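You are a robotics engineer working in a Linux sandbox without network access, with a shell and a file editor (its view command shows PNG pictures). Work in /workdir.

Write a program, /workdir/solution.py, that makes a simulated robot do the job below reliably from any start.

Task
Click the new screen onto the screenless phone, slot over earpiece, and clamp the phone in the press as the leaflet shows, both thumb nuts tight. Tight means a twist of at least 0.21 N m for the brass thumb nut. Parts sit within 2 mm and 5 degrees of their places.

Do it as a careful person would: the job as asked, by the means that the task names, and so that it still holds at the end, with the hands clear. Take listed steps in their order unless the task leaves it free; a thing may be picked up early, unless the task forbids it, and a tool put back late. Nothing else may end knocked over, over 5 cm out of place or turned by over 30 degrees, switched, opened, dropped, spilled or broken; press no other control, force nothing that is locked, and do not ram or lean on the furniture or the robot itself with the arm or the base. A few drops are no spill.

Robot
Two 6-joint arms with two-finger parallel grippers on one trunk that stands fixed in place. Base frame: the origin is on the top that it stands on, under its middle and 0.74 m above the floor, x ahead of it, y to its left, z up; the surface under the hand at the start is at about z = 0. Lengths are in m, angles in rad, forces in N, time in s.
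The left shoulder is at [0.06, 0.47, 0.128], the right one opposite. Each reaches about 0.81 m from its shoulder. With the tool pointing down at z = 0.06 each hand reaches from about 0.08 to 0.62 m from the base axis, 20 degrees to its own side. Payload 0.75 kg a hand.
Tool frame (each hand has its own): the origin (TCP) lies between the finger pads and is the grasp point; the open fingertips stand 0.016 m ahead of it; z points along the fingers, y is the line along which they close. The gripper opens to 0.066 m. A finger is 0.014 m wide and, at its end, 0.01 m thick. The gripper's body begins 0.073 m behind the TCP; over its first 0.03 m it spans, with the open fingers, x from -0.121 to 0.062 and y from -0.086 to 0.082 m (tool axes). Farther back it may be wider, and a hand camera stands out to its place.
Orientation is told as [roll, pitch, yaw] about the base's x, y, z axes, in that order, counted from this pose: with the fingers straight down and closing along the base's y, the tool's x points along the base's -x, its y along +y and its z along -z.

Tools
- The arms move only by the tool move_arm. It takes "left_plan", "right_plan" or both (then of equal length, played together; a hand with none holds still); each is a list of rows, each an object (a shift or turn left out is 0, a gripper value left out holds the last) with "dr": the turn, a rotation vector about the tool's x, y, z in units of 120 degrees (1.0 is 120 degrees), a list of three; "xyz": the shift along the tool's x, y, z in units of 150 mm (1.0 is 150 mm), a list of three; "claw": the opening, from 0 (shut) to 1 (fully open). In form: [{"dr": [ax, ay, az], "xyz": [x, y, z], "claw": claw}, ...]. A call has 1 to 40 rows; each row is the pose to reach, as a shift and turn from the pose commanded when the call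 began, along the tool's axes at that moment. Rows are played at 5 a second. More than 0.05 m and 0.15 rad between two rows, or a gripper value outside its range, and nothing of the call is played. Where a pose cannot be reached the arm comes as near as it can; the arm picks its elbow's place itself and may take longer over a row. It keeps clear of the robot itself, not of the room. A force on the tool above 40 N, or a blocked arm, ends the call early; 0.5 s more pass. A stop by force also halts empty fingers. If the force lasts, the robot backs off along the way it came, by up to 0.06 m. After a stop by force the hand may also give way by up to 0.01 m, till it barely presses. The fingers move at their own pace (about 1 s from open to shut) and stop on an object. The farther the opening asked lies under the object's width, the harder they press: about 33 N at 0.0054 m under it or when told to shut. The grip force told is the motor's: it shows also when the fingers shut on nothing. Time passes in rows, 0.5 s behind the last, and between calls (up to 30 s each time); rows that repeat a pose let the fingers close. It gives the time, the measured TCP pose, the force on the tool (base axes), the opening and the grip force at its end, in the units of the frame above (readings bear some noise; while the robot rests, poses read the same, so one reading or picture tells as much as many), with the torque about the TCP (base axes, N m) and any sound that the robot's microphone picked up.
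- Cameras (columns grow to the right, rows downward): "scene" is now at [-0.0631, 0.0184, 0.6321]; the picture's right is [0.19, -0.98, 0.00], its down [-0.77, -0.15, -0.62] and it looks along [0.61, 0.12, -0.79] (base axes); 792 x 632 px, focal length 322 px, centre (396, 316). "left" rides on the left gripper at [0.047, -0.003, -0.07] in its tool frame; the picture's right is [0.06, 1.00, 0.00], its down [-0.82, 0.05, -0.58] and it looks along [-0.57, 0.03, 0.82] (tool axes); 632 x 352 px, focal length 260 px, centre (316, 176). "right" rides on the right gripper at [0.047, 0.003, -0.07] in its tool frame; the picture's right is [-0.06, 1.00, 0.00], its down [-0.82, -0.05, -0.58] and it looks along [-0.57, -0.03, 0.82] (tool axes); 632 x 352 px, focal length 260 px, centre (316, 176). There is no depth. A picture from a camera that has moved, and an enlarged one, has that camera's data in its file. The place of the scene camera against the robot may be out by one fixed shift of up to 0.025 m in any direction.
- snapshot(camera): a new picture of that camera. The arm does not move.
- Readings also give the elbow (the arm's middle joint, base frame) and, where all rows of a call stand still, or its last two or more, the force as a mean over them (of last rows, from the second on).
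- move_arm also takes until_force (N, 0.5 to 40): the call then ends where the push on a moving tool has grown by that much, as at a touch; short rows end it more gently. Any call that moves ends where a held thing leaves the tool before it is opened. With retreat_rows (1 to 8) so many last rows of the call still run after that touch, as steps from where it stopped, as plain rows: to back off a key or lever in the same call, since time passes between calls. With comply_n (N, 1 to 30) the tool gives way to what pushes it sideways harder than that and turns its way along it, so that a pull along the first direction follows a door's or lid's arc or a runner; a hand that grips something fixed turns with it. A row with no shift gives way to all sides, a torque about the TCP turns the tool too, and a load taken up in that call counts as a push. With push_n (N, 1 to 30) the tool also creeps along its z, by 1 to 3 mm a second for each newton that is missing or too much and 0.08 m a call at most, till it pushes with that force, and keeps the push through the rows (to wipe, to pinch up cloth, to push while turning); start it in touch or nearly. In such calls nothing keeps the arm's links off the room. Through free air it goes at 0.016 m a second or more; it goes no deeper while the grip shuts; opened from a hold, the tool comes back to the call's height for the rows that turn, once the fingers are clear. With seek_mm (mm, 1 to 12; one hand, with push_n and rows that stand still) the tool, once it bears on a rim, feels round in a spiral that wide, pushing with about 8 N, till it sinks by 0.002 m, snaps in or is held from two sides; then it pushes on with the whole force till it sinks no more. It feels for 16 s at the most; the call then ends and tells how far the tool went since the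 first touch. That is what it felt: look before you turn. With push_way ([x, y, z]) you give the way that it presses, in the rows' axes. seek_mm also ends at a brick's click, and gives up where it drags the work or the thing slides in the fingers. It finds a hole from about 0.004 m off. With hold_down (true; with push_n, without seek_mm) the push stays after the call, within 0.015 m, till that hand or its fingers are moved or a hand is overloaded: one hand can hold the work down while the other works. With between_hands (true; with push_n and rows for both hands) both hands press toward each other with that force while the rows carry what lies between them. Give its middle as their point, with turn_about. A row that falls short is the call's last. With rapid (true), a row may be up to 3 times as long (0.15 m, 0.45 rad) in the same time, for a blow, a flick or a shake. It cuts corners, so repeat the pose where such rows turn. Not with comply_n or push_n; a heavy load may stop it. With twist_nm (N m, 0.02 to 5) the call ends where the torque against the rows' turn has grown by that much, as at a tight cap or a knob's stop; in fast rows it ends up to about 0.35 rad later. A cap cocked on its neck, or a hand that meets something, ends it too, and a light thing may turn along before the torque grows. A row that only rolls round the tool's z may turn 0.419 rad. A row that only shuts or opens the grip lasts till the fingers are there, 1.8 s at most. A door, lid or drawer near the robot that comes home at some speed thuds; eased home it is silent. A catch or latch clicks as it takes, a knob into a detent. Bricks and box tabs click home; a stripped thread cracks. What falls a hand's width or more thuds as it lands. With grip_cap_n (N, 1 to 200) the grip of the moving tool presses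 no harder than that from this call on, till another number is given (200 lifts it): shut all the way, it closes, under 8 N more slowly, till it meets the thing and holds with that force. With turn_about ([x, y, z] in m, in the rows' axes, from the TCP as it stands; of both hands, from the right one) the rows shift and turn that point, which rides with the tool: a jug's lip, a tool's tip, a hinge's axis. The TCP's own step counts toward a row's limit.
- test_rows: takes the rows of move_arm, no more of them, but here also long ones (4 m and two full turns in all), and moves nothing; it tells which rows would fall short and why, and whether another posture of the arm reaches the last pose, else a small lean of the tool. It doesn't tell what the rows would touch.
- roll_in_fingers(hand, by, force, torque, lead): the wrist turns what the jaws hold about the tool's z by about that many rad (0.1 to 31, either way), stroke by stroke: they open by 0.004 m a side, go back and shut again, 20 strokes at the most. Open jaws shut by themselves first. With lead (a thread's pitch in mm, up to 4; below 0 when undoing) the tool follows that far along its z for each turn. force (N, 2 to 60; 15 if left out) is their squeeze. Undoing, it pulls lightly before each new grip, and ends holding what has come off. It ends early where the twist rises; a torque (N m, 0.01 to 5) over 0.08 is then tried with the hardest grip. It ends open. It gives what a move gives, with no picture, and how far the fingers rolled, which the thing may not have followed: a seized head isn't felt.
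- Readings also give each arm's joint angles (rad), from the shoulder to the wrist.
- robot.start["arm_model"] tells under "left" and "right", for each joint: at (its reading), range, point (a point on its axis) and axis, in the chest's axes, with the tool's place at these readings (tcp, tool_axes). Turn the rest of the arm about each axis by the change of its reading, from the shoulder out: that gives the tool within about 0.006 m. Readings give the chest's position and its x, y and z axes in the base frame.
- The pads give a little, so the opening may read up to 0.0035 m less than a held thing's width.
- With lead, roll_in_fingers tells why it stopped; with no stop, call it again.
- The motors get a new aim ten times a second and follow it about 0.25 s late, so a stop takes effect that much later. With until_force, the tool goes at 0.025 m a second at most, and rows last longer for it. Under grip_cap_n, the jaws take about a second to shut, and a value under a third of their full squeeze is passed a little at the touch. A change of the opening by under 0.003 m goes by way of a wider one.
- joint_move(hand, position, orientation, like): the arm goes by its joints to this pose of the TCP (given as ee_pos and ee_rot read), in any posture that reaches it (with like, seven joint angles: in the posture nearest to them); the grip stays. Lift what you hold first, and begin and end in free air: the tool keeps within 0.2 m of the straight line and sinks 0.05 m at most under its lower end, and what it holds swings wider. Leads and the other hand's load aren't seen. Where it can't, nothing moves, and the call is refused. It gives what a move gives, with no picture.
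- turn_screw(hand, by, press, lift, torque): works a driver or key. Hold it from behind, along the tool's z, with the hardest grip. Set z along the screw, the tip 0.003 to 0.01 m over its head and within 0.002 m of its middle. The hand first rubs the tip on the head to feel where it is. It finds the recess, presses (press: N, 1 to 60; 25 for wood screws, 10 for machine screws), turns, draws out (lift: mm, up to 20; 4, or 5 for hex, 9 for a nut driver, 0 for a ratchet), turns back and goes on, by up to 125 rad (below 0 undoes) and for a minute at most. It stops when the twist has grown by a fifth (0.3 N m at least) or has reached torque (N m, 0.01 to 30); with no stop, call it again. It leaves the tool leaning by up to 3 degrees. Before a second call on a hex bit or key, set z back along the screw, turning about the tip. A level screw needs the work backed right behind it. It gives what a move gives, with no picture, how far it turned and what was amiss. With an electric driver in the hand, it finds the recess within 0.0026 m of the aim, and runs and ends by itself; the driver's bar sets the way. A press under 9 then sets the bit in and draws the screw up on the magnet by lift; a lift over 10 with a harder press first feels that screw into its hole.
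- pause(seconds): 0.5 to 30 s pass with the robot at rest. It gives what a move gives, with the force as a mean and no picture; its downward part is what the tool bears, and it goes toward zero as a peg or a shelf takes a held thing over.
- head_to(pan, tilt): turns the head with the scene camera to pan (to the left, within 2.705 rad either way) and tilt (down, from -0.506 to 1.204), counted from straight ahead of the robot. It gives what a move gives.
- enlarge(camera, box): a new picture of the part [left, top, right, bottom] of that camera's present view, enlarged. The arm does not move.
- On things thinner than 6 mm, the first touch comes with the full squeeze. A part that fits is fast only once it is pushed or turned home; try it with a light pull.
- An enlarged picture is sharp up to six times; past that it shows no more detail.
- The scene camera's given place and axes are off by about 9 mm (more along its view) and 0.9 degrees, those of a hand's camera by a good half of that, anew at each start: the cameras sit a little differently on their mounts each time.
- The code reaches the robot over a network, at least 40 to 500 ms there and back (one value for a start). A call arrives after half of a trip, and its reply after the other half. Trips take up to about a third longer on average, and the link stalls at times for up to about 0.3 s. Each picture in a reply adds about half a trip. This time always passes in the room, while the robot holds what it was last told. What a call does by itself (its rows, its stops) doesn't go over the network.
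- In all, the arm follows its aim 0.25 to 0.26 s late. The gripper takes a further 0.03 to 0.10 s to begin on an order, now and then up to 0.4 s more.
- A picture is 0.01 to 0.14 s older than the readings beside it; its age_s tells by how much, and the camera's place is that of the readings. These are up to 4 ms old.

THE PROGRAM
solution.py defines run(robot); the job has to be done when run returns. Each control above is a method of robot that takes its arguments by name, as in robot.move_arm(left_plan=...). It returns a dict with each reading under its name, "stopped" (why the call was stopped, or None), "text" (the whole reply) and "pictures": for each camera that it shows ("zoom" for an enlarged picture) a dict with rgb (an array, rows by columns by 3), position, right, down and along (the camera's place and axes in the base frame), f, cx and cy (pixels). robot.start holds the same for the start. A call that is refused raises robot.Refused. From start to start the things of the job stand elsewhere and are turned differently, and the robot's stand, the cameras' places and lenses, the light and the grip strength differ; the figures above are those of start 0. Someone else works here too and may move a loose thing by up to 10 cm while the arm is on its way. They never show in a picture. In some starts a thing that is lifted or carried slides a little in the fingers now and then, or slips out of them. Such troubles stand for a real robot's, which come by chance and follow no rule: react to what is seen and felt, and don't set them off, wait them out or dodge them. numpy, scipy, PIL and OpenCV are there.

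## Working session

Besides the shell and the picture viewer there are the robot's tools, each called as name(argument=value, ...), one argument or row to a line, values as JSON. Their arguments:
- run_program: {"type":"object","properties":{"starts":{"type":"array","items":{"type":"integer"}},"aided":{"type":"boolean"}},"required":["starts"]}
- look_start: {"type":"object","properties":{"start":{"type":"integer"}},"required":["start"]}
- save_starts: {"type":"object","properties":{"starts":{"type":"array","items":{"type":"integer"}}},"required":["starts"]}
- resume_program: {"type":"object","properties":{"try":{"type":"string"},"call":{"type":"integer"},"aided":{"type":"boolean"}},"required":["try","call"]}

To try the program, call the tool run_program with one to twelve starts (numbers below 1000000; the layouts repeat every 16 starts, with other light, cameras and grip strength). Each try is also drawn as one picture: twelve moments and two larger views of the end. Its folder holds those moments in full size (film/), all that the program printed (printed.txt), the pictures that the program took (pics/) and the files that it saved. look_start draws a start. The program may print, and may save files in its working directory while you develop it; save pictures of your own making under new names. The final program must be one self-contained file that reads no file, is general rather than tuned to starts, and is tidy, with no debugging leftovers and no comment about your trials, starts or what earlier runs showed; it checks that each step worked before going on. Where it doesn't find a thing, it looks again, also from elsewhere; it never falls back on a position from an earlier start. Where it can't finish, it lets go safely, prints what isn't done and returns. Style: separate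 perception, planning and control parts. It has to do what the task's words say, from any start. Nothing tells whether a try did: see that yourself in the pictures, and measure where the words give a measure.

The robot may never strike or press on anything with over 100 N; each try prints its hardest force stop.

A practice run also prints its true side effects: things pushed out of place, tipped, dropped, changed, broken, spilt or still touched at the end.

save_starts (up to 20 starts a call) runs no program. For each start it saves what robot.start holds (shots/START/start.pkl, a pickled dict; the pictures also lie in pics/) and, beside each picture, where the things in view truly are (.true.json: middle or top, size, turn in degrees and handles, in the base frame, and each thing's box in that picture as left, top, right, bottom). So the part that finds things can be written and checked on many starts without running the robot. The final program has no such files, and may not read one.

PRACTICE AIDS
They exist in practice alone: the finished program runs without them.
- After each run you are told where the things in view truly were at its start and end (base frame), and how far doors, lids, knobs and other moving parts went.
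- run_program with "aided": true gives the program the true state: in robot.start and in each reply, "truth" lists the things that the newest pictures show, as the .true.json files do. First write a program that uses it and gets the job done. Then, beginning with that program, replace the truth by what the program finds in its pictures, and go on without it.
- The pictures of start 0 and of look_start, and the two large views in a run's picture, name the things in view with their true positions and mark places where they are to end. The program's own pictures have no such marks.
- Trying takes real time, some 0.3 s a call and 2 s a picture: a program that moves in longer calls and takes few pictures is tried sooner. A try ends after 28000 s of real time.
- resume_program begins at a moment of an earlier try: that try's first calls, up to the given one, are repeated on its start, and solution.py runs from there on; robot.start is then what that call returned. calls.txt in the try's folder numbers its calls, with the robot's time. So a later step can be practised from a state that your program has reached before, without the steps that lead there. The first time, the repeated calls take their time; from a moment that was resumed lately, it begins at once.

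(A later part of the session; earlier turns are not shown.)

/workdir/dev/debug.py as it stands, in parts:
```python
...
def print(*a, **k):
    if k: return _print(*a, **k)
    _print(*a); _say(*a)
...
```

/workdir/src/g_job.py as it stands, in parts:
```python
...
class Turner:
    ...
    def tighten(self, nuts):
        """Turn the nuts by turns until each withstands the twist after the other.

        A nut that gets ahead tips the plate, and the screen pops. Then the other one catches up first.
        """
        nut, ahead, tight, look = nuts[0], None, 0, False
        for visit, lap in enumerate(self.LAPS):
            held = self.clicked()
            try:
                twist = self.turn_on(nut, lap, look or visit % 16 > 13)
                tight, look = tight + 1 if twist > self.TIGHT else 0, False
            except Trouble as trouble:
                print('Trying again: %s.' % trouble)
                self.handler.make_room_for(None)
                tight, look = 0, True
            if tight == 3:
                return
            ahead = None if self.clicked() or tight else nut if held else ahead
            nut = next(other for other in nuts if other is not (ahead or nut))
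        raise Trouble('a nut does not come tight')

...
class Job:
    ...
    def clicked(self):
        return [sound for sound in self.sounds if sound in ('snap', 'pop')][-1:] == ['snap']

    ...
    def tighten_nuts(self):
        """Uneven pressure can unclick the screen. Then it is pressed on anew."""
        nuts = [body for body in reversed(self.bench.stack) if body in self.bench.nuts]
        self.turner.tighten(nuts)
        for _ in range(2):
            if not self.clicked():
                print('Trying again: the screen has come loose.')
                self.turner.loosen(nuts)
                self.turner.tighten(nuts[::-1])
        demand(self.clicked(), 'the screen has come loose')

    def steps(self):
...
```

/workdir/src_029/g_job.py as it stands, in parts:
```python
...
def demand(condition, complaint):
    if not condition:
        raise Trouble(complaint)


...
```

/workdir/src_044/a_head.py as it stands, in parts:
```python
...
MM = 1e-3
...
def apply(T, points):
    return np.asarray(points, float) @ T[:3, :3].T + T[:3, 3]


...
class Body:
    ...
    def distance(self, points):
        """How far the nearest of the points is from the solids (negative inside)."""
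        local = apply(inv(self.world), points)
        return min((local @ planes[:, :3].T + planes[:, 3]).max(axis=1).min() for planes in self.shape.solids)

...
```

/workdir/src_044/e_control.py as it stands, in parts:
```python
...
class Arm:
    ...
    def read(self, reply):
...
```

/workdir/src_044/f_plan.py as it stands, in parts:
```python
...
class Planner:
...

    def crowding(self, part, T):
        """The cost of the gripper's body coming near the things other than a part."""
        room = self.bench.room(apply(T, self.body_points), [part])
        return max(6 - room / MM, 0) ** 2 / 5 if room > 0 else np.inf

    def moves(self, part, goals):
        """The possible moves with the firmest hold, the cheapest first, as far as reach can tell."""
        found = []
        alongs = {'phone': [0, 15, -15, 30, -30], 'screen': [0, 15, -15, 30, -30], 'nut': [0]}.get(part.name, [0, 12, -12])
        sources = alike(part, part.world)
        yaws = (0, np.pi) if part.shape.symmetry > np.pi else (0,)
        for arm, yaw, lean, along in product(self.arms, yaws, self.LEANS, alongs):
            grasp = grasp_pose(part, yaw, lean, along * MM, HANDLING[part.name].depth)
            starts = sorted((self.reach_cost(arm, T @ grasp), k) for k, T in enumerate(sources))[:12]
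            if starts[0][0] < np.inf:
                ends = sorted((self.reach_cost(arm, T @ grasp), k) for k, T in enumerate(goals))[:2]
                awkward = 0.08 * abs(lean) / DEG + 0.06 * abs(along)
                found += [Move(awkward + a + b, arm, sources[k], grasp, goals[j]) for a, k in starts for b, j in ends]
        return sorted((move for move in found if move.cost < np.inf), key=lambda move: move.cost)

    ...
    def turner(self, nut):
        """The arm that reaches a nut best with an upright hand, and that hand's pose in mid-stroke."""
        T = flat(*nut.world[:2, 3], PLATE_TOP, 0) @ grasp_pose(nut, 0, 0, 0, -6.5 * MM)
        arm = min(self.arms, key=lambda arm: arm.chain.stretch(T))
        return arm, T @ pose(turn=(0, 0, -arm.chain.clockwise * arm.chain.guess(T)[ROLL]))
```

```bash
cd /workdir && cat src/a_head.py src/b_shapes.py
```

```text
"""Fit a new screen to a phone and clamp it in the screen press.

The program has four parts: geometry (poses and the shapes of the things),
perception (finding those shapes in pictures), control (moving the soft arms
precisely) and planning (grasps and the steps of the leaflet).
"""
import re
from collections import namedtuple
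from functools import partial
from itertools import product

import cv2
import numpy as np
from scipy.spatial import ConvexHull
from scipy.spatial.transform import Rotation

MM = 1e-3
DEG = np.pi / 180


# =============================================================================
# Geometry
# =============================================================================

def pose(position=(0, 0, 0), turn=(0, 0, 0)):
    """A 4 x 4 pose from a position and a rotation vector."""
    T = np.eye(4)
    T[:3, :3] = cv2.Rodrigues(np.array(turn, float))[0]
    T[:3, 3] = position
    return T


def inv(T):
    out = np.eye(4)
    out[:3, :3] = T[:3, :3].T
    out[:3, 3] = -T[:3, :3].T @ T[:3, 3]
    return out


def between(A, B):
    """Shift and turn (six numbers) from pose A to pose B, in A's axes."""
    D = inv(A) @ B
    return np.r_[D[:3, 3], Rotation.from_matrix(D[:3, :3]).as_rotvec()]


def moved(T, step):
    """The pose T after a shift and turn in its own axes."""
    return T @ pose(step[:3], step[3:])


def shifted(T, shift):
    """The pose T after a shift in the base's axes."""
    return pose(shift) @ T


def raised(T, height):
    return shifted(T, (0, 0, height))


def apply(T, points):
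    return np.asarray(points, float) @ T[:3, :3].T + T[:3, 3]


def flat(x, y, z, yaw):
    return pose((x, y, z), (0, 0, yaw))


def yaw_of(T):
    return np.arctan2(T[1, 0], T[0, 0])


def tilt_of(T):
    return np.arccos(np.clip(T[2, 2], -1, 1))


def wrap(angle):
    return (angle + np.pi) % (2 * np.pi) - np.pi


def norm(v):
    return float(np.linalg.norm(v))


def spread(xy, z, tilt, yaw):
    """Standard deviations of a pose, given in mm and degrees."""
    return np.array([xy * MM, xy * MM, z * MM, tilt * DEG, tilt * DEG, yaw * DEG])


ANY = (0, 0, 0)
LIGHTER = (0.58, 0.58, 0.58)
DARKER = (-0.58, -0.58, -0.58)
BLUER = (-0.7, 0, 0.7)
LESS_RED = (-0.8, 0.6, 0)
REDDER = (1, 0, 0)


class Shape:
    """What a camera can see of a thing. Sizes are given in mm and kept in m.

    Edges are points with a tangent. Their contrast is the change of colour
    from the left of the tangent to its right, or ANY. Rods are upright
    cylinders, whose outline depends on the view. Solids hide what is behind
    them. Patches (class, weight, x0, x1, y0, y1) tell the colours from above.
    """

    def __init__(self, length=0.0, width=0.0, top=0.0, symmetry=np.pi):
        self.length, self.width, self.top = length * MM, width * MM, top * MM
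        self.symmetry = symmetry
        self.edges = np.zeros((0, 10))
        self.rods = []
        self.solids = []
        self.corners = []
        self.patches = []

    def _add(self, points, tangents, contrast, weight):
        rest = np.tile(np.r_[contrast, weight], (len(points), 1))
        self.edges = np.vstack([self.edges, np.c_[points * MM, tangents, rest]])

    def line(self, a, b, count, contrast=ANY, weight=1.0):
        a, b = np.array(a, float), np.array(b, float)
        t = (np.arange(count) + 0.8) / (count + 0.6)
        self._add(a + t[:, None] * (b - a), np.tile((b - a) / norm(b - a), (count, 1)), contrast, weight)

    def ring(self, x, y, z, radius, count, contrast=ANY, weight=1.0, start=0.0, sweep=2 * np.pi):
        a = start + sweep * (np.arange(count) + 0.5) / count
        points = np.c_[x + radius * np.cos(a), y + radius * np.sin(a), np.full(count, z)]
        self._add(points, np.c_[-np.sin(a), np.cos(a), np.zeros(count)], contrast, weight)

    def frame(self, x0, x1, y0, y1, z, counts, contrast=ANY, weight=1.0, corner=0.0):
        """A level rectangle, with round corners if their radius is given."""
        c = corner
        self.line((x0 + c, y0, z), (x1 - c, y0, z), counts[0], contrast, weight)
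        self.line((x1, y0 + c, z), (x1, y1 - c, z), counts[1], contrast, weight)
        self.line((x1 - c, y1, z), (x0 + c, y1, z), counts[0], contrast, weight)
        self.line((x0, y1 - c, z), (x0, y0 + c, z), counts[1], contrast, weight)
        if c:
            for k, (x, y) in enumerate([(x1 - c, y1 - c), (x0 + c, y1 - c), (x0 + c, y0 + c), (x1 - c, y0 + c)]):
                self.ring(x, y, z, c, 3, contrast, weight, k * np.pi / 2, np.pi / 2)

    def rod(self, x, y, z0, z1, radius, count, weight=1.0):
        self.rods.append((x * MM, y * MM, z0 * MM, z1 * MM, radius * MM, count, weight))

    def hull(self, points):
        self.corners.append(np.array(points, float) * MM)
        self.solids.append(np.unique(ConvexHull(self.corners[-1]).equations.round(7), axis=0))

    def block(self, x0, x1, y0, y1, z0, z1, corner=0.0):
        c = 0.6 * corner
        outline = [(x, y) for x in (x0 + c, x1 - c) for y in (y0, y1)]
        outline += [(x, y) for x in (x0, x1) for y in (y0 + c, y1 - c)]
        self.hull([(x, y, z) for x, y in outline for z in (z0, z1)])

    def drum(self, x, y, z0, z1, radius):
        angles = np.arange(16) * np.pi / 8
        self.hull([(x + radius * np.cos(a), y + radius * np.sin(a), z) for a in angles for z in (z0, z1)])

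    def sole(self, inset=0.0):
        """Points all over the underside."""
        x, y = self.length / 2 - inset, self.width / 2 - inset
        points = np.array([(a, b, 0) for a in np.linspace(-x, x, int(x / (4 * MM)) + 3) for b in np.linspace(-y, y, 7)])
        return points if self.symmetry else points[np.linalg.norm(points, axis=1) < 1.01 * x]

    def lowest(self, T):
        """The height of the lowest corner at a pose."""
        return apply(T, np.vstack(self.corners))[:, 2].min()

    def edges_from(self, eye):
        """All edges, with the rods' outlines as seen from a point."""
        parts = [self.edges]
        for x, y, z0, z1, radius, count, weight in self.rods:
            bearing = np.arctan2(eye[1] - y, eye[0] - x)
            half = np.arccos(min(1.0, radius / max(np.hypot(eye[0] - x, eye[1] - y), 1e-6)))
            for a in (bearing - half, bearing + half):
                rows = np.tile([x + radius * np.cos(a), y + radius * np.sin(a), 0, 0, 0, 1, *ANY, weight], (count, 1))
                rows[:, 2] = z0 + (z1 - z0) * (np.arange(count) + 0.5) / count
                parts.append(rows)
        return np.vstack(parts)


class Body:
    """A shape (or a camera) with its pose, which may ride on another body."""

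    def __init__(self, name, shape=None, local=None, parent=None):
        self.name, self.shape, self.parent = name, shape, parent
        self.local = np.eye(4) if local is None else local

    @property
    def world(self):
        return self.local if self.parent is None else self.parent.world @ self.local

    def attach(self, parent):
        world = self.world
        self.parent = parent
        self.put(world)

    def put(self, world):
        self.local = world if self.parent is None else inv(self.parent.world) @ world

    def rides_on(self, other):
        return self is other or (self.parent is not None and self.parent.rides_on(other))

    def distance(self, points):
        """How far the nearest of the points is from the solids (negative inside)."""
        local = apply(inv(self.world), points)
        return min((local @ planes[:, :3].T + planes[:, 3]).max(axis=1).min() for planes in self.shape.solids)

    def tops(self, points):
        """How high the solids reach above the table at the points' places."""
        T, tops = inv(self.world), np.zeros(len(points))
        feet = apply(T, points * (1, 1, 0))
        for planes in self.shape.solids:
            slope = planes[:, :3] @ T[:3, 2]
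            slope[np.abs(slope) < 1e-6] = 1e-6
            z = -(feet @ planes[:, :3].T + planes[:, 3]) / slope
            high, low = z[:, slope > 0].min(axis=1), z[:, slope < 0].max(axis=1)
            tops = np.maximum(tops, high * (high > low))
        return tops


def level_over(body, height):
    """A level pose over a body, at a height above the table."""
    return flat(*body.world[:2, 3], height, yaw_of(body.world))


STUD_X, STUD_TOP = 84 * MM, 61 * MM
RIB_TOP, RIB_SPACING = 14 * MM, 82 * MM
THREAD_LEAD = 1.25 * MM / (2 * np.pi)
FINGER_TIP = np.array([4.0, 0, 15.8]) * MM
FULL_GAP = 66 * MM


def surround(colour, half_length, half_width, weight, pieces=1):
    """Patches that ask for another colour all round a rectangle, whose long sides may be cut in pieces."""
    x, y, cuts = half_length, half_width, np.linspace(-half_length, half_length, pieces + 1)
    boxes = [(a, b, *side) for a, b in zip(cuts, cuts[1:]) for side in ((y + 5, y + 9), (-y - 9, -y - 5))]
    boxes += [(x + 5, x + 9, -y, y), (-x - 9, -x - 5, -y, y)]
    return [(colour, -weight / len(boxes), *box) for box in boxes]


def press_shape():
    x, y = 111.65, 45.25
    s = Shape(2 * x, 2 * y, 14)
    s.frame(-x, x, -y, y, 13.3, (30, 14))
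    s.frame(-x, x, -y, y, 0.5, (14, 6), weight=0.3)
    s.block(-x, x, -y, y, 0, 13.3)
    for k in (-1, 1):
        s.line((k * 133.5, -11.7, 5.5), (k * 133.5, 11.7, 5.5), 5)
        for j in (-1, 1):
            s.line((k * x, j * 11.7, 5.5), (k * 133.5, j * 11.7, 5.5), 4)
        s.ring(k * 124, 0, 8.8, 4.5, 10, weight=0.5)
        s.block(k * x, k * 133.5, -11.7, 11.7, 0, 5.4)
        s.rod(k * 84, 0, 15, 58.8, 3.9, 16)
        s.ring(k * 84, 0, 13.8, 3.9, 12)
        s.ring(k * 84, 0, 43.6, 3.9, 12, weight=0.5)
        s.ring(k * 84, 0, 60.8, 2.9, 12)
        s.drum(k * 84, 0, 13.8, 58.8, 3.9)
    s.patches = [('grey', 1, -108, 108, -42, 42)] + surround('grey', 111, 45, 0.9)
    return s


def mould_shape():
    x, y, floor, wall = 96.9, 25.9, 7.7, 11.8
    s = Shape(2 * x, 2 * y, 8)
    s.block(-x, x, -y, y, 0, floor)
    for k in (-1, 1):
        s.ring(k * 84, 0, floor, 4.87, 16)
        for z, weight in ((floor, 1), (0.2, 0.4)):
            s.line((k * x, -y, z), (k * x, y, z), 10, weight=weight)
            s.line((-48.8, k * y, z), (48.8, k * y, z), 18, weight=weight)
            for j in (-1, 1):
                s.line((k * 65.7, j * y, z), (k * x, j * y, z), 6, weight=weight)
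        for end in (64, 65.7):
            s.line((k * end, -30, wall), (k * end, 30, wall), 8, weight=0.5)
        s.block(k * 48.8, k * 65.7, -32.8, 32.8, 0, floor)
        s.block(k * 64, k * 65.7, -32.8, 32.8, 0, wall)
        for j in (-1, 1):
            s.line((k * 48.8, j * 32.8, wall), (k * 65.7, j * 32.8, wall), 4)
            s.line((k * 48.8, j * 32.8, 0.2), (k * 65.7, j * 32.8, 0.2), 4, weight=0.4)
            s.line((k * 48.8, j * 31, wall), (k * 64, j * 31, wall), 3, weight=0.4)
            s.line((k * 48.8, j * y, floor), (k * 48.8, j * 30, floor), 2)
            s.block(k * 48.8, k * 65.7, j * 31, j * 32.8, 0, wall)
    s.patches = [('green', 1, -94, 94, -22, 22)] + surround('green', 97, 29, 0.5)
    return s


def slab_shape(x, y, top, colour):
    """The pad or the plate: a slab with a hole for each stud."""
    s = Shape(2 * x, 2 * y, top)
    s.frame(-x, x, -y, y, top - 0.3, (32, 12))
    s.frame(-x, x, -y, y, 0.25, (24, 8), weight=0.4)
    s.block(-x, x, -y, y, 0, top - 0.3)
    for k in (-1, 1):
        s.ring(k * 84, 0, top - 0.3, 4.85, 16)
    s.patches = [(colour, 1, 3 - x, x - 3, 3 - y, y - 3)] + surround(colour, x, y + 3, 1.4, pieces=2)
    return s


def phone_shape():
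    """The open phone, with its earpiece toward -x."""
    x, y, floor = 62.45, 29.42, 5.5
    s = Shape(2 * x, 2 * y, floor, symmetry=2 * np.pi)
    s.frame(-x, x, -y, y, 6.7, (18, 8), LESS_RED, 0.5, corner=7.9)
    s.frame(-58.67, 58.67, -25.58, 25.58, floor, (18, 8), DARKER, 0.7, corner=4.7)
    s.frame(-22.05, 46.1, -20, 20, floor, (16, 10), LIGHTER)
    s.frame(-44.1, -30.1, -14, 14, floor, (4, 8), BLUER)
    s.frame(-56.1, -51.1, -8, 8, floor, (1, 4), LIGHTER)
    s.ring(-53.6, 15, floor, 2.3, 8, LIGHTER)
    s.block(-x, x, -y, y, 0, floor, corner=7.9)
    s.patches = [('brass', 0.6, -42, -32, -12, 12), ('dim', 0.4, -19, 43, -17, 17), ('brass', -0.5, -24, 50, -22, 22),
                 ('brass', -0.3, -58, -50, -20, 20), ('dark', -0.2, -28, -25, -20, 20), ('dark', -0.2, 49, 55, -20, 20)]
    return s


def screen_shape():
    """The screen, with its slot toward -x."""
    x, y, top = 61, 28.13, 2
    s = Shape(2 * x, 2 * y, top, symmetry=2 * np.pi)
    s.frame(-x, x, -y, y, top, (18, 10), DARKER, 0.7, corner=7)
    s.frame(-45.76, 45.76, -25.3, 25.3, top, (20, 12), LIGHTER)
    s.frame(47.8, 57.7, -26.8, -15, top, (3, 3), REDDER)
    s.frame(-54.75, -51.9, -5.5, 5.5, top, (0, 3), LIGHTER)
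    s.ring(-53.3, 14.9, top, 1.57, 6, LIGHTER)
    s.block(-x, x, -y, y, 0, top, corner=7)
    s.patches = [('dim', 0.35, -42, 42, -22, 22), ('white', 0.2, -58, -49, -24, -10), ('white', 0.2, 49, 58, -8, 24),
                 ('green', 0.25, 50, 56, -24, -16), ('green', -0.3, -58, 44, -24, 24), ('white', -0.2, -42, 42, -22, 22)]
    return s


def nut_shape():
    """A thumb nut: a wheel with a hub under it."""
    s = Shape(30, 30, 16, symmetry=0)
    s.ring(0, 0, 15.55, 15, 40)
    s.ring(0, 0, 15.55, 4.35, 16)
    s.ring(0, 0, 4.2, 15, 32, weight=0.6)
    s.ring(0, 0, 0.1, 8.7, 24)
    s.ring(0, 0, 0.1, 4.35, 16)
    s.rod(0, 0, 5, 14.5, 15, 4, 0.5)
    s.drum(0, 0, 4.2, 15.55, 15)
    s.drum(0, 0, 0.1, 4.2, 8.7)
    s.patches = [('brass or glare', 1, -10, 10, -10, 10)] + surround('brass or glare', 15, 15, 0.7)
    return s


def mat_shape(x, y, rows, half_length):
    """A mat with its middle at x, y, and the raised blocks on which parts are laid out."""
    s = Shape()
    s.block(x - 115, x + 115, y - 125, y + 125, 0, 4)
    for row in rows:
        s.block(-half_length, half_length, row - 21.5, row + 21.5, 0, 14)
    return s


def robot_shape(shoulders):
    """The feet of the mast and of the arms."""
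    s = Shape()
    s.drum(0, 0, 0, 250, 30)
    s.drum(0, 0, 0, 25, 60)
    for x, y, _ in shoulders:
        s.drum(x / MM, y / MM, 0, 180, 92)
        s.drum(x / MM, y / MM, 0, 20, 105)
    return s


def finger_shape(k):
    """The finger on the tool's side k (1 or -1), in the tool's axes with the gripper shut."""
    s = Shape()
    s.line((8, -k * 0.13, 15.85), (-0.84, -k * 0.2, 15.72), 10)
    s.line((-0.84, -k * 0.2, 15.72), (-18.88, k * 4.73, -35), 30)
    s.line((8.82, k * 2.0, 15.84), (16.1, k * 17.4, -20), 30)
    s.line((2.4, k * 1.9, -1.3), (7.16, k * 4.15, -25), 12)
    return s


def blade_shape(k):
    """The room that a finger takes, a little widened."""
    s = Shape()
    s.hull([(x, k * y, z) for x, y, z in [(-1.5, -0.8, 16.5), (9.6, -0.8, 16.5), (-1.5, 2.8, 16.5), (9.6, 2.8, 16.5),
                                         (-27, 6, -55), (-27, 28, -55), (24, 6, -55), (24, 30, -55),
                                         (18, 20, -22), (-15, 20, -22)]])
    s.block(10, 27, k * 3, k * 27, -55, -30)
    s.block(-30, 28, k * 3, k * 45, -75, -55)
    return s


def gripper_shape():
    """The room that the gripper's body takes: rail, housing, camera and wrist."""
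    s = Shape()
    s.block(-30, 30, -86, 86, -105, -73)
    s.block(-121, -30, -30, 30, -150, -73)
    s.hull([(x, y, z) for x, z in [(30, -82), (64, -58), (77, -77), (43, -101)] for y in (-22, 22)])
    s.block(-40, 40, -45, 45, -240, -105)
    return s
```

```bash
cd /workdir && python3 - <<'E'
import re
p='src/f_plan.py'; s=open(p).read()
old=s[s.index('    def crowding(self, part, T):'):s.index('    def moves(self, part, goals):')]
new='''    def crowding(self, part, T):
        """The cost of the gripper's body coming near the robot, or near the things other than a part."""
        points = apply(T, self.body_points)
        room, from_robot = self.bench.room(points, [part]), self.bench.fixtures[0].distance(points)
        return max(6 - room / MM, 0) ** 2 / 5 + max(22 - from_robot / MM, 0) / 2 if room > 0 else np.inf

'''
s=s.replace(old,new); open(p,'w').write(s)
p='src/g_job.py'; s=open(p).read()
s=s.replace('''        """Turn the nuts by turns until each withstands the twist after the other.

        A nut that gets ahead tips the plate, and the screen pops. Then the other one catches up first.
        """
        nut, ahead, tight, look = nuts[0], None, 0, False
''','''        """Turn the nuts by turns until each withstands the twist after the other. Gives their last twists.

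        A nut that gets ahead tips the plate, and the screen pops. Then the other one catches up first.
        """
        nut, ahead, tight, look = nuts[0], None, [], False
''')
s=s.replace("tight, look = tight + 1 if twist > self.TIGHT else 0, False","tight, look = tight + [twist] if twist > self.TIGHT else [], False")
s=s.replace("""                tight, look = 0, True
            if tight == 3:
                return
""","""                tight, look = [], True
            if len(tight) == 3:
                return tight[1:]
""")
s=s.replace("""        self.turner.tighten(nuts)
        for _ in range(2):""","""        twists = self.turner.tighten(nuts)
        for _ in range(2):""")
s=s.replace("""                self.turner.tighten(nuts[::-1])
        demand(self.clicked(), 'the screen has come loose')
""","""                twists = self.turner.tighten(nuts[::-1])
        demand(self.clicked(), 'the screen has come loose')
        print('The screen is on and clamped. The nuts withstood %.2f and %.2f N m.' % tuple(twists))
""")
open(p,'w').write(s)
E
./build.sh dev None 99; cat dev/brief.sh
```

```text
2490 solution.py
#!/bin/bash
# brief.sh run_folder : the main events of a try
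grep -E "=== step|Trying|While|Stopped|Trouble|heard|stopped: [a-z]|TURN|SOUNDS| False |plan |Error|FORCED|INSTALLED|INSPECTED|find " runs/$1/log.txt | cut -c1-${2:-170}
```

run_program(
  starts=[208,209,210,211,212,213,216,220,222,223,227,228],
)

```text
start 208: the program ran to its end; ended at 1208 s after 445 calls; force stops 0; side effects: none; picture: runs/045_start208/film.png
truly, at the start (base frame, m): green phone mould middle [0.169, 0.252, 0.014], turned -137.0 degrees; screenless pink phone middle [0.165, -0.232, 0.018], turned -93.0 degrees; black press pad middle [0.329, 0.379, 0.018], turned -95.0 degrees; red pressure plate middle [0.411, 0.371, 0.019], turned -95.0 degrees; new white screen middle [0.251, -0.236, 0.015], turned -93.0 degrees; brass thumb nut middle [0.141, 0.04, 0.008], turned 117.0 degrees; brass thumb nut middle [0.447, -0.216, 0.008], turned 65.0 degrees; grey screen mat middle [0.242, -0.258, 0.007], turned -93.0 degrees; grey press mat middle [0.327, 0.379, 0.007], turned -95.0 degrees; screen press leaflet middle [0.639, 0.113, 0.133], turned -84.0 degrees
truly, at the end (base frame, m): green phone mould middle [0.32, 0.059, 0.02], turned -90.0 degrees; screenless pink phone middle [0.32, 0.059, 0.025], turned -90.0 degrees; black press pad middle [0.321, 0.06, 0.033], turned -90.0 degrees; red pressure plate middle [0.321, 0.06, 0.042], turned -90.0 degrees; new white screen middle [0.32, 0.059, 0.028], turned -90.0 degrees; brass thumb nut middle [0.32, 0.144, 0.055], turned 68.0 degrees; brass thumb nut middle [0.32, -0.024, 0.055], turned -101.0 degrees; grey press mat middle [0.327, 0.379, 0.007], turned -95.0 degrees; grey screen mat middle [0.242, -0.258, 0.007], turned -93.0 degrees
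Trying again: the left arm was stopped in row 8 (left hand): the held thing left the tool.
The screen is on and clamped. The nuts withstood 0.31 and 0.35 N m.
SOUNDS ['snap', 'pop', 'snap'] calls 445 real 2308

start 209: the program ran to its end; ended at 1021 s after 399 calls; force stops 0; side effects: none; picture: runs/045_start209/film.png
truly, at the start (base frame, m): green phone mould middle [0.186, 0.068, 0.006], turned 131.0 degrees; screenless pink phone middle [0.263, -0.263, 0.018], turned -93.0 degrees; black press pad middle [0.241, 0.3, 0.018], turned -92.0 degrees; red pressure plate middle [0.323, 0.297, 0.019], turned -92.0 degrees; new white screen middle [0.348, -0.268, 0.015], turned -93.0 degrees; brass thumb nut middle [0.072, -0.18, 0.008], turned -164.0 degrees; brass thumb nut middle [0.252, -0.158, 0.008], turned 43.0 degrees; grey screen mat middle [0.339, -0.29, 0.007], turned -93.0 degrees; grey press mat middle [0.239, 0.3, 0.007], turned -92.0 degrees; screen press leaflet middle [0.57, 0.109, 0.133], turned -101.0 degrees
truly, at the end (base frame, m): green phone mould middle [0.319, 0.009, 0.02], turned 90.0 degrees; screenless pink phone middle [0.319, 0.009, 0.025], turned -90.0 degrees; black press pad middle [0.32, 0.01, 0.033], turned -90.0 degrees; red pressure plate middle [0.32, 0.009, 0.042], turned -90.0 degrees; new white screen middle [0.319, 0.009, 0.028], turned -90.0 degrees; brass thumb nut middle [0.32, 0.094, 0.055], turned 110.0 degrees; brass thumb nut middle [0.32, -0.074, 0.055], turned -23.0 degrees; grey press mat middle [0.239, 0.3, 0.007], turned -92.0 degrees; grey screen mat middle [0.339, -0.29, 0.007], turned -93.0 degrees
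Trying again: the mould is not where it was.
The screen is on and clamped. The nuts withstood 0.36 and 0.39 N m.
SOUNDS ['snap'] calls 399 real 2077

start 210: the program ran to its end; ended at 1039 s after 424 calls; force stops 0; side effects: none; picture: runs/045_start210/film.png
truly, at the start (base frame, m): green phone mould middle [0.211, -0.03, 0.018], turned -68.0 degrees; screenless pink phone middle [0.233, -0.391, 0.018], turned -75.0 degrees; black press pad middle [0.292, 0.243, 0.018], turned -113.0 degrees; red pressure plate middle [0.367, 0.211, 0.019], turned -113.0 degrees; new white screen middle [0.316, -0.369, 0.015], turned -75.0 degrees; brass thumb nut middle [0.046, -0.282, 0.008], turned -72.0 degrees; brass thumb nut middle [0.418, -0.119, 0.008], turned -144.0 degrees; grey screen mat middle [0.314, -0.393, 0.007], turned -75.0 degrees; grey press mat middle [0.29, 0.244, 0.007], turned -113.0 degrees; screen press leaflet middle [0.606, -0.125, 0.133], turned -92.0 degrees
truly, at the end (base frame, m): green phone mould middle [0.27, -0.09, 0.02], turned -90.0 degrees; screenless pink phone middle [0.269, -0.09, 0.025], turned -90.0 degrees; black press pad middle [0.27, -0.09, 0.033], turned -90.0 degrees; red pressure plate middle [0.27, -0.091, 0.042], turned -90.0 degrees; new white screen middle [0.269, -0.09, 0.028], turned -90.0 degrees; brass thumb nut middle [0.27, -0.174, 0.055], turned 176.0 degrees; brass thumb nut middle [0.27, -0.006, 0.055], turned 153.0 degrees; grey screen mat middle [0.314, -0.393, 0.007], turned -75.0 degrees; grey press mat middle [0.29, 0.244, 0.007], turned -113.0 degrees
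The screen is on and clamped. The nuts withstood 0.35 and 0.36 N m.
SOUNDS ['snap', 'pop', 'snap'] calls 424 real 2163

start 211: the program ran to its end; ended at 998 s after 410 calls; force stops 0; side effects: none; picture: runs/045_start211/film.png
truly, at the start (base frame, m): green phone mould middle [0.075, 0.223, 0.006], turned -112.0 degrees; screenless pink phone middle [0.271, -0.11, 0.018], turned -95.0 degrees; black press pad middle [0.392, 0.443, 0.018], turned -90.0 degrees; red pressure plate middle [0.474, 0.443, 0.019], turned -90.0 degrees; new white screen middle [0.357, -0.116, 0.015], turned -95.0 degrees; brass thumb nut middle [0.113, 0.078, 0.008], turned -27.0 degrees; brass thumb nut middle [0.351, -0.217, 0.012], turned -169.0 degrees; grey screen mat middle [0.347, -0.138, 0.007], turned -95.0 degrees; grey press mat middle [0.39, 0.443, 0.007], turned -90.0 degrees; screen press leaflet middle [0.636, 0.201, 0.133], turned -91.0 degrees
truly, at the end (base frame, m): green phone mould middle [0.32, 0.159, 0.02], turned -90.0 degrees; screenless pink phone middle [0.32, 0.159, 0.025], turned -90.0 degrees; black press pad middle [0.321, 0.159, 0.033], turned -90.0 degrees; red pressure plate middle [0.32, 0.159, 0.042], turned -90.0 degrees; new white screen middle [0.32, 0.159, 0.029], turned -90.0 degrees; brass thumb nut middle [0.32, 0.244, 0.055], turned -42.0 degrees; brass thumb nut middle [0.32, 0.076, 0.055], turned 160.0 degrees; grey press mat middle [0.39, 0.443, 0.007], turned -90.0 degrees; grey screen mat middle [0.347, -0.138, 0.007], turned -95.0 degrees; screen press leaflet middle [0.636, 0.201, 0.133], turned -91.0 degrees
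Trying again: the phone is not to be seen in the hand.
The screen is on and clamped. The nuts withstood 0.36 and 0.36 N m.
SOUNDS ['snap'] calls 410 real 2099

start 212: the program ran to its end; ended at 1003 s after 433 calls; force stops 0; side effects: none; picture: runs/045_start212/film.png
truly, at the start (base frame, m): green phone mould middle [0.128, 0.184, 0.006], turned -170.0 degrees; screenless pink phone middle [0.209, -0.165, 0.018], turned -64.0 degrees; black press pad middle [0.344, 0.474, 0.018], turned -72.0 degrees; red pressure plate middle [0.422, 0.5, 0.019], turned -72.0 degrees; new white screen middle [0.286, -0.127, 0.015], turned -64.0 degrees; brass thumb nut middle [0.397, 0.147, 0.008], turned -31.0 degrees; brass thumb nut middle [0.473, 0.085, 0.008], turned -144.0 degrees; grey press mat middle [0.342, 0.474, 0.007], turned -72.0 degrees; grey screen mat middle [0.288, -0.15, 0.007], turned -64.0 degrees
truly, at the end (base frame, m): green phone mould middle [0.321, 0.159, 0.02], turned 90.0 degrees; screenless pink phone middle [0.321, 0.159, 0.025], turned -90.0 degrees; black press pad middle [0.32, 0.159, 0.033], turned -90.0 degrees; red pressure plate middle [0.321, 0.16, 0.042], turned -90.0 degrees; new white screen middle [0.321, 0.159, 0.028], turned -90.0 degrees; brass thumb nut middle [0.32, 0.244, 0.055], turned -58.0 degrees; brass thumb nut middle [0.32, 0.076, 0.055], turned 93.0 degrees; grey press mat middle [0.342, 0.474, 0.007], turned -72.0 degrees; grey screen mat middle [0.288, -0.15, 0.007], turned -64.0 degrees; screen press leaflet middle [0.645, 0.231, 0.133], turned -93.0 degrees
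The screen is on and clamped. The nuts withstood 0.38 and 0.36 N m.
SOUNDS ['snap'] calls 433 real 2137

start 213: the program ran to its end; ended at 1209 s after 423 calls; force stops 0; side effects: none; picture: runs/045_start213/film.png
truly, at the start (base frame, m): green phone mould middle [0.105, 0.168, 0.006], turned -68.0 degrees; screenless pink phone middle [0.29, -0.305, 0.018], turned -83.0 degrees; black press pad middle [0.291, 0.292, 0.018], turned -112.0 degrees; red pressure plate middle [0.367, 0.262, 0.019], turned -112.0 degrees; new white screen middle [0.375, -0.294, 0.015], turned -83.0 degrees; brass thumb nut middle [0.178, -0.062, 0.008], turned 52.0 degrees; brass thumb nut middle [0.466, 0.022, 0.008], turned 164.0 degrees; grey screen mat middle [0.37, -0.317, 0.007], turned -83.0 degrees; grey press mat middle [0.289, 0.293, 0.007], turned -112.0 degrees; screen press leaflet middle [0.647, -0.027, 0.133], turned -95.0 degrees
truly, at the end (base frame, m): green phone mould middle [0.32, -0.041, 0.02], turned -90.0 degrees; screenless pink phone middle [0.32, -0.041, 0.025], turned -90.0 degrees; black press pad middle [0.321, -0.041, 0.033], turned -90.0 degrees; red pressure plate middle [0.321, -0.04, 0.042], turned -90.0 degrees; new white screen middle [0.32, -0.041, 0.028], turned -89.0 degrees; brass thumb nut middle [0.32, -0.124, 0.055], turned -35.0 degrees; brass thumb nut middle [0.32, 0.044, 0.055], turned 128.0 degrees; grey screen mat middle [0.37, -0.317, 0.007], turned -83.0 degrees; grey press mat middle [0.289, 0.293, 0.007], turned -112.0 degrees
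Trying again: the right arm was stopped in row 8 (right hand): the held thing left the tool.
The screen is on and clamped. The nuts withstood 0.37 and 0.40 N m.
SOUNDS ['snap'] calls 423 real 2252

start 216: the program did not end by itself; ended at 25 s after 11 calls; force stops 0; side effects: none; picture: runs/045_start216/film.png
truly, at the start (base frame, m): green phone mould middle [0.155, 0.051, 0.006], turned 80.0 degrees; screenless pink phone middle [0.154, -0.228, 0.018], turned -100.0 degrees; black press pad middle [0.268, 0.329, 0.018], turned -89.0 degrees; red pressure plate middle [0.35, 0.33, 0.019], turned -89.0 degrees; new white screen middle [0.238, -0.243, 0.015], turned -100.0 degrees; brass thumb nut middle [0.391, -0.007, 0.008], turned -86.0 degrees; brass thumb nut middle [0.43, 0.07, 0.008], turned -136.0 degrees; grey press mat middle [0.266, 0.329, 0.007], turned -89.0 degrees; screen press leaflet middle [0.602, -0.057, 0.133], turned -87.0 degrees; grey screen mat middle [0.227, -0.263, 0.007], turned -100.0 degrees
truly, at the end (base frame, m): green phone mould middle [0.155, 0.051, 0.006], turned 80.0 degrees; screenless pink phone middle [0.154, -0.228, 0.018], turned -100.0 degrees; black press pad middle [0.268, 0.329, 0.018], turned -89.0 degrees; red pressure plate middle [0.35, 0.33, 0.019], turned -89.0 degrees; new white screen middle [0.238, -0.243, 0.015], turned -100.0 degrees; brass thumb nut middle [0.391, -0.007, 0.008], turned -86.0 degrees; brass thumb nut middle [0.43, 0.07, 0.008], turned -136.0 degrees; grey press mat middle [0.266, 0.329, 0.007], turned -89.0 degrees; grey screen mat middle [0.227, -0.263, 0.007], turned -100.0 degrees

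start 220: the program did not end by itself; ended at 17 s after 11 calls; force stops 0; side effects: none; picture: runs/045_start220/film.png
truly, at the start (base frame, m): green phone mould middle [0.182, 0.28, 0.014], turned 62.0 degrees; screenless pink phone middle [0.221, -0.282, 0.018], turned -62.0 degrees; black press pad middle [0.318, 0.263, 0.018], turned -107.0 degrees; red pressure plate middle [0.397, 0.239, 0.019], turned -107.0 degrees; new white screen middle [0.297, -0.242, 0.015], turned -62.0 degrees; brass thumb nut middle [0.414, -0.282, 0.012], turned 45.0 degrees; brass thumb nut middle [0.31, -0.342, 0.012], turned 93.0 degrees; grey screen mat middle [0.301, -0.265, 0.007], turned -62.0 degrees; grey press mat middle [0.316, 0.264, 0.007], turned -107.0 degrees; screen press leaflet middle [0.61, 0.027, 0.133], turned -90.0 degrees
truly, at the end (base frame, m): green phone mould middle [0.182, 0.28, 0.014], turned 62.0 degrees; screenless pink phone middle [0.221, -0.282, 0.018], turned -62.0 degrees; black press pad middle [0.318, 0.263, 0.018], turned -107.0 degrees; red pressure plate middle [0.397, 0.239, 0.019], turned -107.0 degrees; new white screen middle [0.297, -0.242, 0.015], turned -62.0 degrees; brass thumb nut middle [0.414, -0.282, 0.012], turned 45.0 degrees; brass thumb nut middle [0.31, -0.342, 0.012], turned 93.0 degrees; grey screen mat middle [0.301, -0.265, 0.007], turned -62.0 degrees; grey press mat middle [0.316, 0.264, 0.007], turned -107.0 degrees

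start 222: the program ran to its end; ended at 1518 s after 513 calls; force stops 0; side effects: none; picture: runs/045_start222/film.png
truly, at the start (base frame, m): green phone mould middle [0.203, 0.222, 0.015], turned -138.0 degrees; screenless pink phone middle [0.206, -0.33, 0.018], turned -95.0 degrees; black press pad middle [0.36, 0.271, 0.018], turned -78.0 degrees; red pressure plate middle [0.441, 0.288, 0.019], turned -78.0 degrees; new white screen middle [0.291, -0.337, 0.015], turned -95.0 degrees; brass thumb nut middle [0.227, -0.125, 0.008], turned -148.0 degrees; brass thumb nut middle [0.344, -0.18, 0.008], turned 59.0 degrees; grey press mat middle [0.358, 0.27, 0.007], turned -78.0 degrees; grey screen mat middle [0.281, -0.359, 0.007], turned -95.0 degrees; screen press leaflet middle [0.644, -0.054, 0.133], turned -88.0 degrees
truly, at the end (base frame, m): green phone mould middle [0.32, -0.04, 0.02], turned -90.0 degrees; screenless pink phone middle [0.32, -0.04, 0.025], turned -90.0 degrees; black press pad middle [0.32, -0.04, 0.033], turned -90.0 degrees; red pressure plate middle [0.321, -0.04, 0.042], turned -90.0 degrees; new white screen middle [0.32, -0.04, 0.028], turned -90.0 degrees; brass thumb nut middle [0.32, -0.124, 0.055], turned 109.0 degrees; brass thumb nut middle [0.32, 0.044, 0.055], turned -18.0 degrees; grey screen mat middle [0.281, -0.359, 0.007], turned -95.0 degrees; grey press mat middle [0.358, 0.27, 0.007], turned -78.0 degrees
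Trying again: the left arm was stopped in row 17 (left hand): the held thing left the tool.
Trying again: the left arm was stopped in row 8 (left hand): the held thing left the tool.
Trying again: the nut slipped.
Trying again: the nut is not where it was.
Trying again: the nut is not where it was.
Trying again: the nut is not where it was.
Trying again: the nut is not where it was.
Trying again: the nut is not where it was.
The screen is on and clamped. The nuts withstood 0.35 and 0.35 N m.
SOUNDS ['snap'] calls 513 real 2917

start 223: the program did not end by itself; ended at 16 s after 11 calls; force stops 0; side effects: none; picture: runs/045_start223/film.png
truly, at the start (base frame, m): green phone mould middle [0.186, 0.314, 0.015], turned -145.0 degrees; screenless pink phone middle [0.169, -0.194, 0.018], turned -107.0 degrees; black press pad middle [0.335, 0.364, 0.018], turned -84.0 degrees; red pressure plate middle [0.416, 0.372, 0.019], turned -84.0 degrees; new white screen middle [0.251, -0.219, 0.015], turned -107.0 degrees; brass thumb nut middle [0.422, 0.161, 0.008], turned 38.0 degrees; brass thumb nut middle [0.15, -0.293, 0.012], turned 35.0 degrees; screen press leaflet middle [0.587, -0.042, 0.133], turned -98.0 degrees; grey screen mat middle [0.237, -0.237, 0.007], turned -107.0 degrees; grey press mat middle [0.333, 0.364, 0.007], turned -84.0 degrees
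truly, at the end (base frame, m): green phone mould middle [0.186, 0.314, 0.015], turned -145.0 degrees; screenless pink phone middle [0.169, -0.194, 0.018], turned -107.0 degrees; black press pad middle [0.335, 0.364, 0.018], turned -84.0 degrees; red pressure plate middle [0.416, 0.372, 0.019], turned -84.0 degrees; new white screen middle [0.251, -0.219, 0.015], turned -107.0 degrees; brass thumb nut middle [0.422, 0.161, 0.008], turned 38.0 degrees; brass thumb nut middle [0.15, -0.293, 0.012], turned 35.0 degrees; grey press mat middle [0.333, 0.364, 0.007], turned -84.0 degrees; grey screen mat middle [0.237, -0.237, 0.007], turned -107.0 degrees

start 227: the program did not end by itself; ended at 18 s after 13 calls; force stops 0; side effects: none; picture: runs/045_start227/film.png
truly, at the start (base frame, m): green phone mould middle [0.075, 0.223, 0.006], turned -112.0 degrees; screenless pink phone middle [0.271, -0.11, 0.018], turned -95.0 degrees; black press pad middle [0.392, 0.443, 0.018], turned -90.0 degrees; red pressure plate middle [0.474, 0.443, 0.019], turned -90.0 degrees; new white screen middle [0.357, -0.116, 0.015], turned -95.0 degrees; brass thumb nut middle [0.113, 0.078, 0.008], turned -27.0 degrees; brass thumb nut middle [0.351, -0.217, 0.012], turned -169.0 degrees; grey screen mat middle [0.347, -0.138, 0.007], turned -95.0 degrees; grey press mat middle [0.39, 0.443, 0.007], turned -90.0 degrees; screen press leaflet middle [0.636, 0.201, 0.133], turned -91.0 degrees
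truly, at the end (base frame, m): green phone mould middle [0.075, 0.223, 0.006], turned -112.0 degrees; screenless pink phone middle [0.271, -0.11, 0.018], turned -95.0 degrees; black press pad middle [0.392, 0.443, 0.018], turned -90.0 degrees; red pressure plate middle [0.474, 0.443, 0.019], turned -90.0 degrees; new white screen middle [0.357, -0.116, 0.015], turned -95.0 degrees; brass thumb nut middle [0.113, 0.078, 0.008], turned -27.0 degrees; brass thumb nut middle [0.351, -0.217, 0.012], turned -169.0 degrees; grey press mat middle [0.39, 0.443, 0.007], turned -90.0 degrees; grey screen mat middle [0.347, -0.138, 0.007], turned -95.0 degrees; screen press leaflet middle [0.636, 0.201, 0.133], turned -91.0 degrees

start 228: the program ran to its end; ended at 1676 s after 520 calls; force stops 0; side effects: none; picture: runs/045_start228/film.png
truly, at the start (base frame, m): green phone mould middle [0.128, 0.184, 0.006], turned -170.0 degrees; screenless pink phone middle [0.209, -0.165, 0.018], turned -64.0 degrees; black press pad middle [0.344, 0.474, 0.018], turned -72.0 degrees; red pressure plate middle [0.422, 0.5, 0.019], turned -72.0 degrees; new white screen middle [0.286, -0.127, 0.015], turned -64.0 degrees; brass thumb nut middle [0.397, 0.147, 0.008], turned -31.0 degrees; brass thumb nut middle [0.473, 0.085, 0.008], turned -144.0 degrees; grey press mat middle [0.342, 0.474, 0.007], turned -72.0 degrees; grey screen mat middle [0.288, -0.15, 0.007], turned -64.0 degrees; screen press leaflet middle [0.645, 0.231, 0.133], turned -93.0 degrees
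truly, at the end (base frame, m): green phone mould middle [0.32, 0.159, 0.02], turned 90.0 degrees; screenless pink phone middle [0.32, 0.159, 0.025], turned -90.0 degrees; black press pad middle [0.32, 0.159, 0.033], turned -90.0 degrees; red pressure plate middle [0.321, 0.159, 0.042], turned -90.0 degrees; new white screen middle [0.32, 0.159, 0.028], turned -90.0 degrees; brass thumb nut middle [0.32, 0.244, 0.055], turned -15.0 degrees; brass thumb nut middle [0.32, 0.076, 0.055], turned 36.0 degrees; grey press mat middle [0.342, 0.474, 0.007], turned -72.0 degrees; grey screen mat middle [0.288, -0.15, 0.007], turned -64.0 degrees; screen press leaflet middle [0.645, 0.231, 0.133], turned -93.0 degrees
Trying again: the left arm was stopped in row 8 (left hand): the held thing left the tool.
Trying again: the nut is not where it was.
Trying again: the nut is not where it was.
The screen is on and clamped. The nuts withstood 0.35 and 0.39 N m.
SOUNDS ['snap'] calls 520 real 3122
```

```bash
cd /workdir; for s in 216 220 223 227; do echo "== $s"; ls runs/045_start$s; cat runs/045_start$s/printed.txt; cut -c1-200 runs/045_start$s/log.txt; tail -3 runs/045_start$s/calls.txt; done; free -m; nproc; cat /sys/fs/cgroup/memory.max /sys/fs/cgroup/memory.events /sys/fs/cgroup/memory.peak 2>/dev/null; dmesg 2>/dev/null | tail; df -h /workdir
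```

```text
== 216
calls.txt
film
film.png
fit_005_find.jpg
fit_006_find.jpg
fit_007_find.jpg
fit_008_find.jpg
fit_009_find.jpg
fit_010_find.jpg
log.txt
pics
printed.txt
solution.py
[  0    3s] left mount (-1.52 -3.00 7.40 | 0.09 0.21 -0.08)
[  0    3s] right mount (0.08 -7.15 1.64 | 0.32 0.15 0.47)
[  0    3s] === step 0 look at the bench
[  5   21s] find mould True (166.9 44.0 -1.9 | -0.6 0.4 80.8) f.mould:1.00/218
[  6   28s] find plate True (359.2 325.4 10.1 | -0.0 0.5 91.5) f.plate:1.00/152
[  7   33s] find pad True (276.9 323.1 9.8 | -0.3 0.6 91.5) f.pad:1.00/152
[  8   58s] find screen True (252.3 -247.6 18.7 | 0.7 -0.5 -99.3) f.screen:1.00/156
[  9  150s] find phone True (169.3 -235.2 14.6 | 0.8 -0.5 -99.3) f.phone:1.00/222
[ 10  157s] find nut True (402.5 -11.2 3.1 | -0.3 -0.0 0.0) f.nut:0.95/81
9 14.7 s enlarge
10 24.4 s enlarge
11 25.3 s enlarge
== 220
calls.txt
film
film.png
fit_005_find.jpg
fit_006_find.jpg
fit_007_find.jpg
fit_008_find.jpg
fit_009_find.jpg
fit_010_find.jpg
log.txt
pics
printed.txt
solution.py
[  0    2s] left mount (-1.78 0.22 -9.37 | -0.49 0.11 0.41)
[  0    2s] right mount (6.22 -1.29 -0.82 | 0.50 -0.48 -0.63)
[  0    2s] === step 0 look at the bench
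[  5   15s] find mould True (179.9 287.3 6.8 | -10.5 -1.4 62.0) f.mould:1.00/221
[  6   20s] find plate True (394.8 247.2 10.3 | 0.4 0.1 73.0) f.plate:1.00/152
[  7   24s] find pad True (315.9 271.3 10.7 | 0.0 0.3 72.9) f.pad:0.99/152
[  8   41s] find screen True (290.7 -233.0 18.7 | -0.1 -0.4 -62.3) f.screen:0.99/156
[  9   54s] find phone True (216.8 -274.6 15.6 | -0.1 -0.5 -62.3) f.phone:0.99/222
[ 10   56s] find nut True (306.1 -335.8 4.6 | -0.3 -0.2 0.0) f.nut:0.96/81
9 14.8 s enlarge
10 15.9 s enlarge
11 16.8 s enlarge
== 223
calls.txt
film
film.png
fit_005_find.jpg
fit_006_find.jpg
fit_007_find.jpg
fit_008_find.jpg
fit_009_find.jpg
fit_010_find.jpg
log.txt
pics
printed.txt
solution.py
[  0    2s] left mount (7.14 0.66 -6.19 | 0.30 0.13 -0.07)
[  0    2s] right mount (-3.50 0.53 6.96 | 0.04 -0.37 -0.00)
[  0    2s] === step 0 look at the bench
[  5   12s] find mould True (188.8 328.4 8.7 | -2.7 -4.4 35.6) f.mould:1.00/227
[  6   17s] find plate True (418.6 390.5 11.5 | 0.6 0.2 96.8) f.plate:1.00/152
[  7   20s] find pad True (336.9 380.8 12.0 | 0.4 0.2 96.8) f.pad:0.98/152
[  8   30s] find screen True (259.7 -202.3 18.1 | -0.0 -0.3 -106.2) f.screen:1.00/156
[  9   41s] find phone True (179.1 -179.6 15.0 | -0.0 -0.3 -106.1) f.phone:0.97/222
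[ 10   47s] find nut True (424.7 178.5 2.5 | -0.5 0.9 -0.0) f.nut:0.96/81
9 13.8 s enlarge
10 14.8 s enlarge
11 15.8 s enlarge
== 227
calls.txt
film
film.png
fit_005_find.jpg
fit_006_find.jpg
fit_007_find.jpg
fit_008_find.jpg
fit_009_find.jpg
fit_010_find.jpg
log.txt
pics
printed.txt
solution.py
[  0    2s] left mount (-3.93 0.43 -5.75 | 0.45 0.27 -0.33)
[  0    2s] right mount (0.82 2.24 -7.40 | 0.06 0.05 -0.23)
[  0    2s] === step 0 look at the bench
[  5   15s] find mould True (77.5 185.3 -4.6 | -1.1 0.4 67.3) f.mould:1.00/227
[  6   19s] find plate True (478.5 404.6 11.9 | -0.6 0.5 89.4) f.plate:1.00/152
[  7   23s] find pad True (396.2 405.4 10.8 | -0.9 0.5 89.4) f.pad:0.99/152
[  8   41s] find screen True (356.2 -154.2 19.6 | 1.1 -0.5 -94.7) f.screen:1.00/156
[  9   54s] find phone True (273.1 -148.2 14.8 | 1.1 -0.6 -94.7) f.phone:1.00/222
[ 10   64s] find nut True (353.9 -257.1 6.2 | -0.6 -0.9 0.0) f.nut:0.97/82
11 16.2 s enlarge
12 17.3 s enlarge
13 18.3 s enlarge
               total        used        free      shared  buff/cache   available
Mem:            3987         429        3064          13         761        3557
Swap:              0           0           0
2
Filesystem      Size  Used Avail Use% Mounted on
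/dev/vda        252G  8.4G   73G  11% /
```

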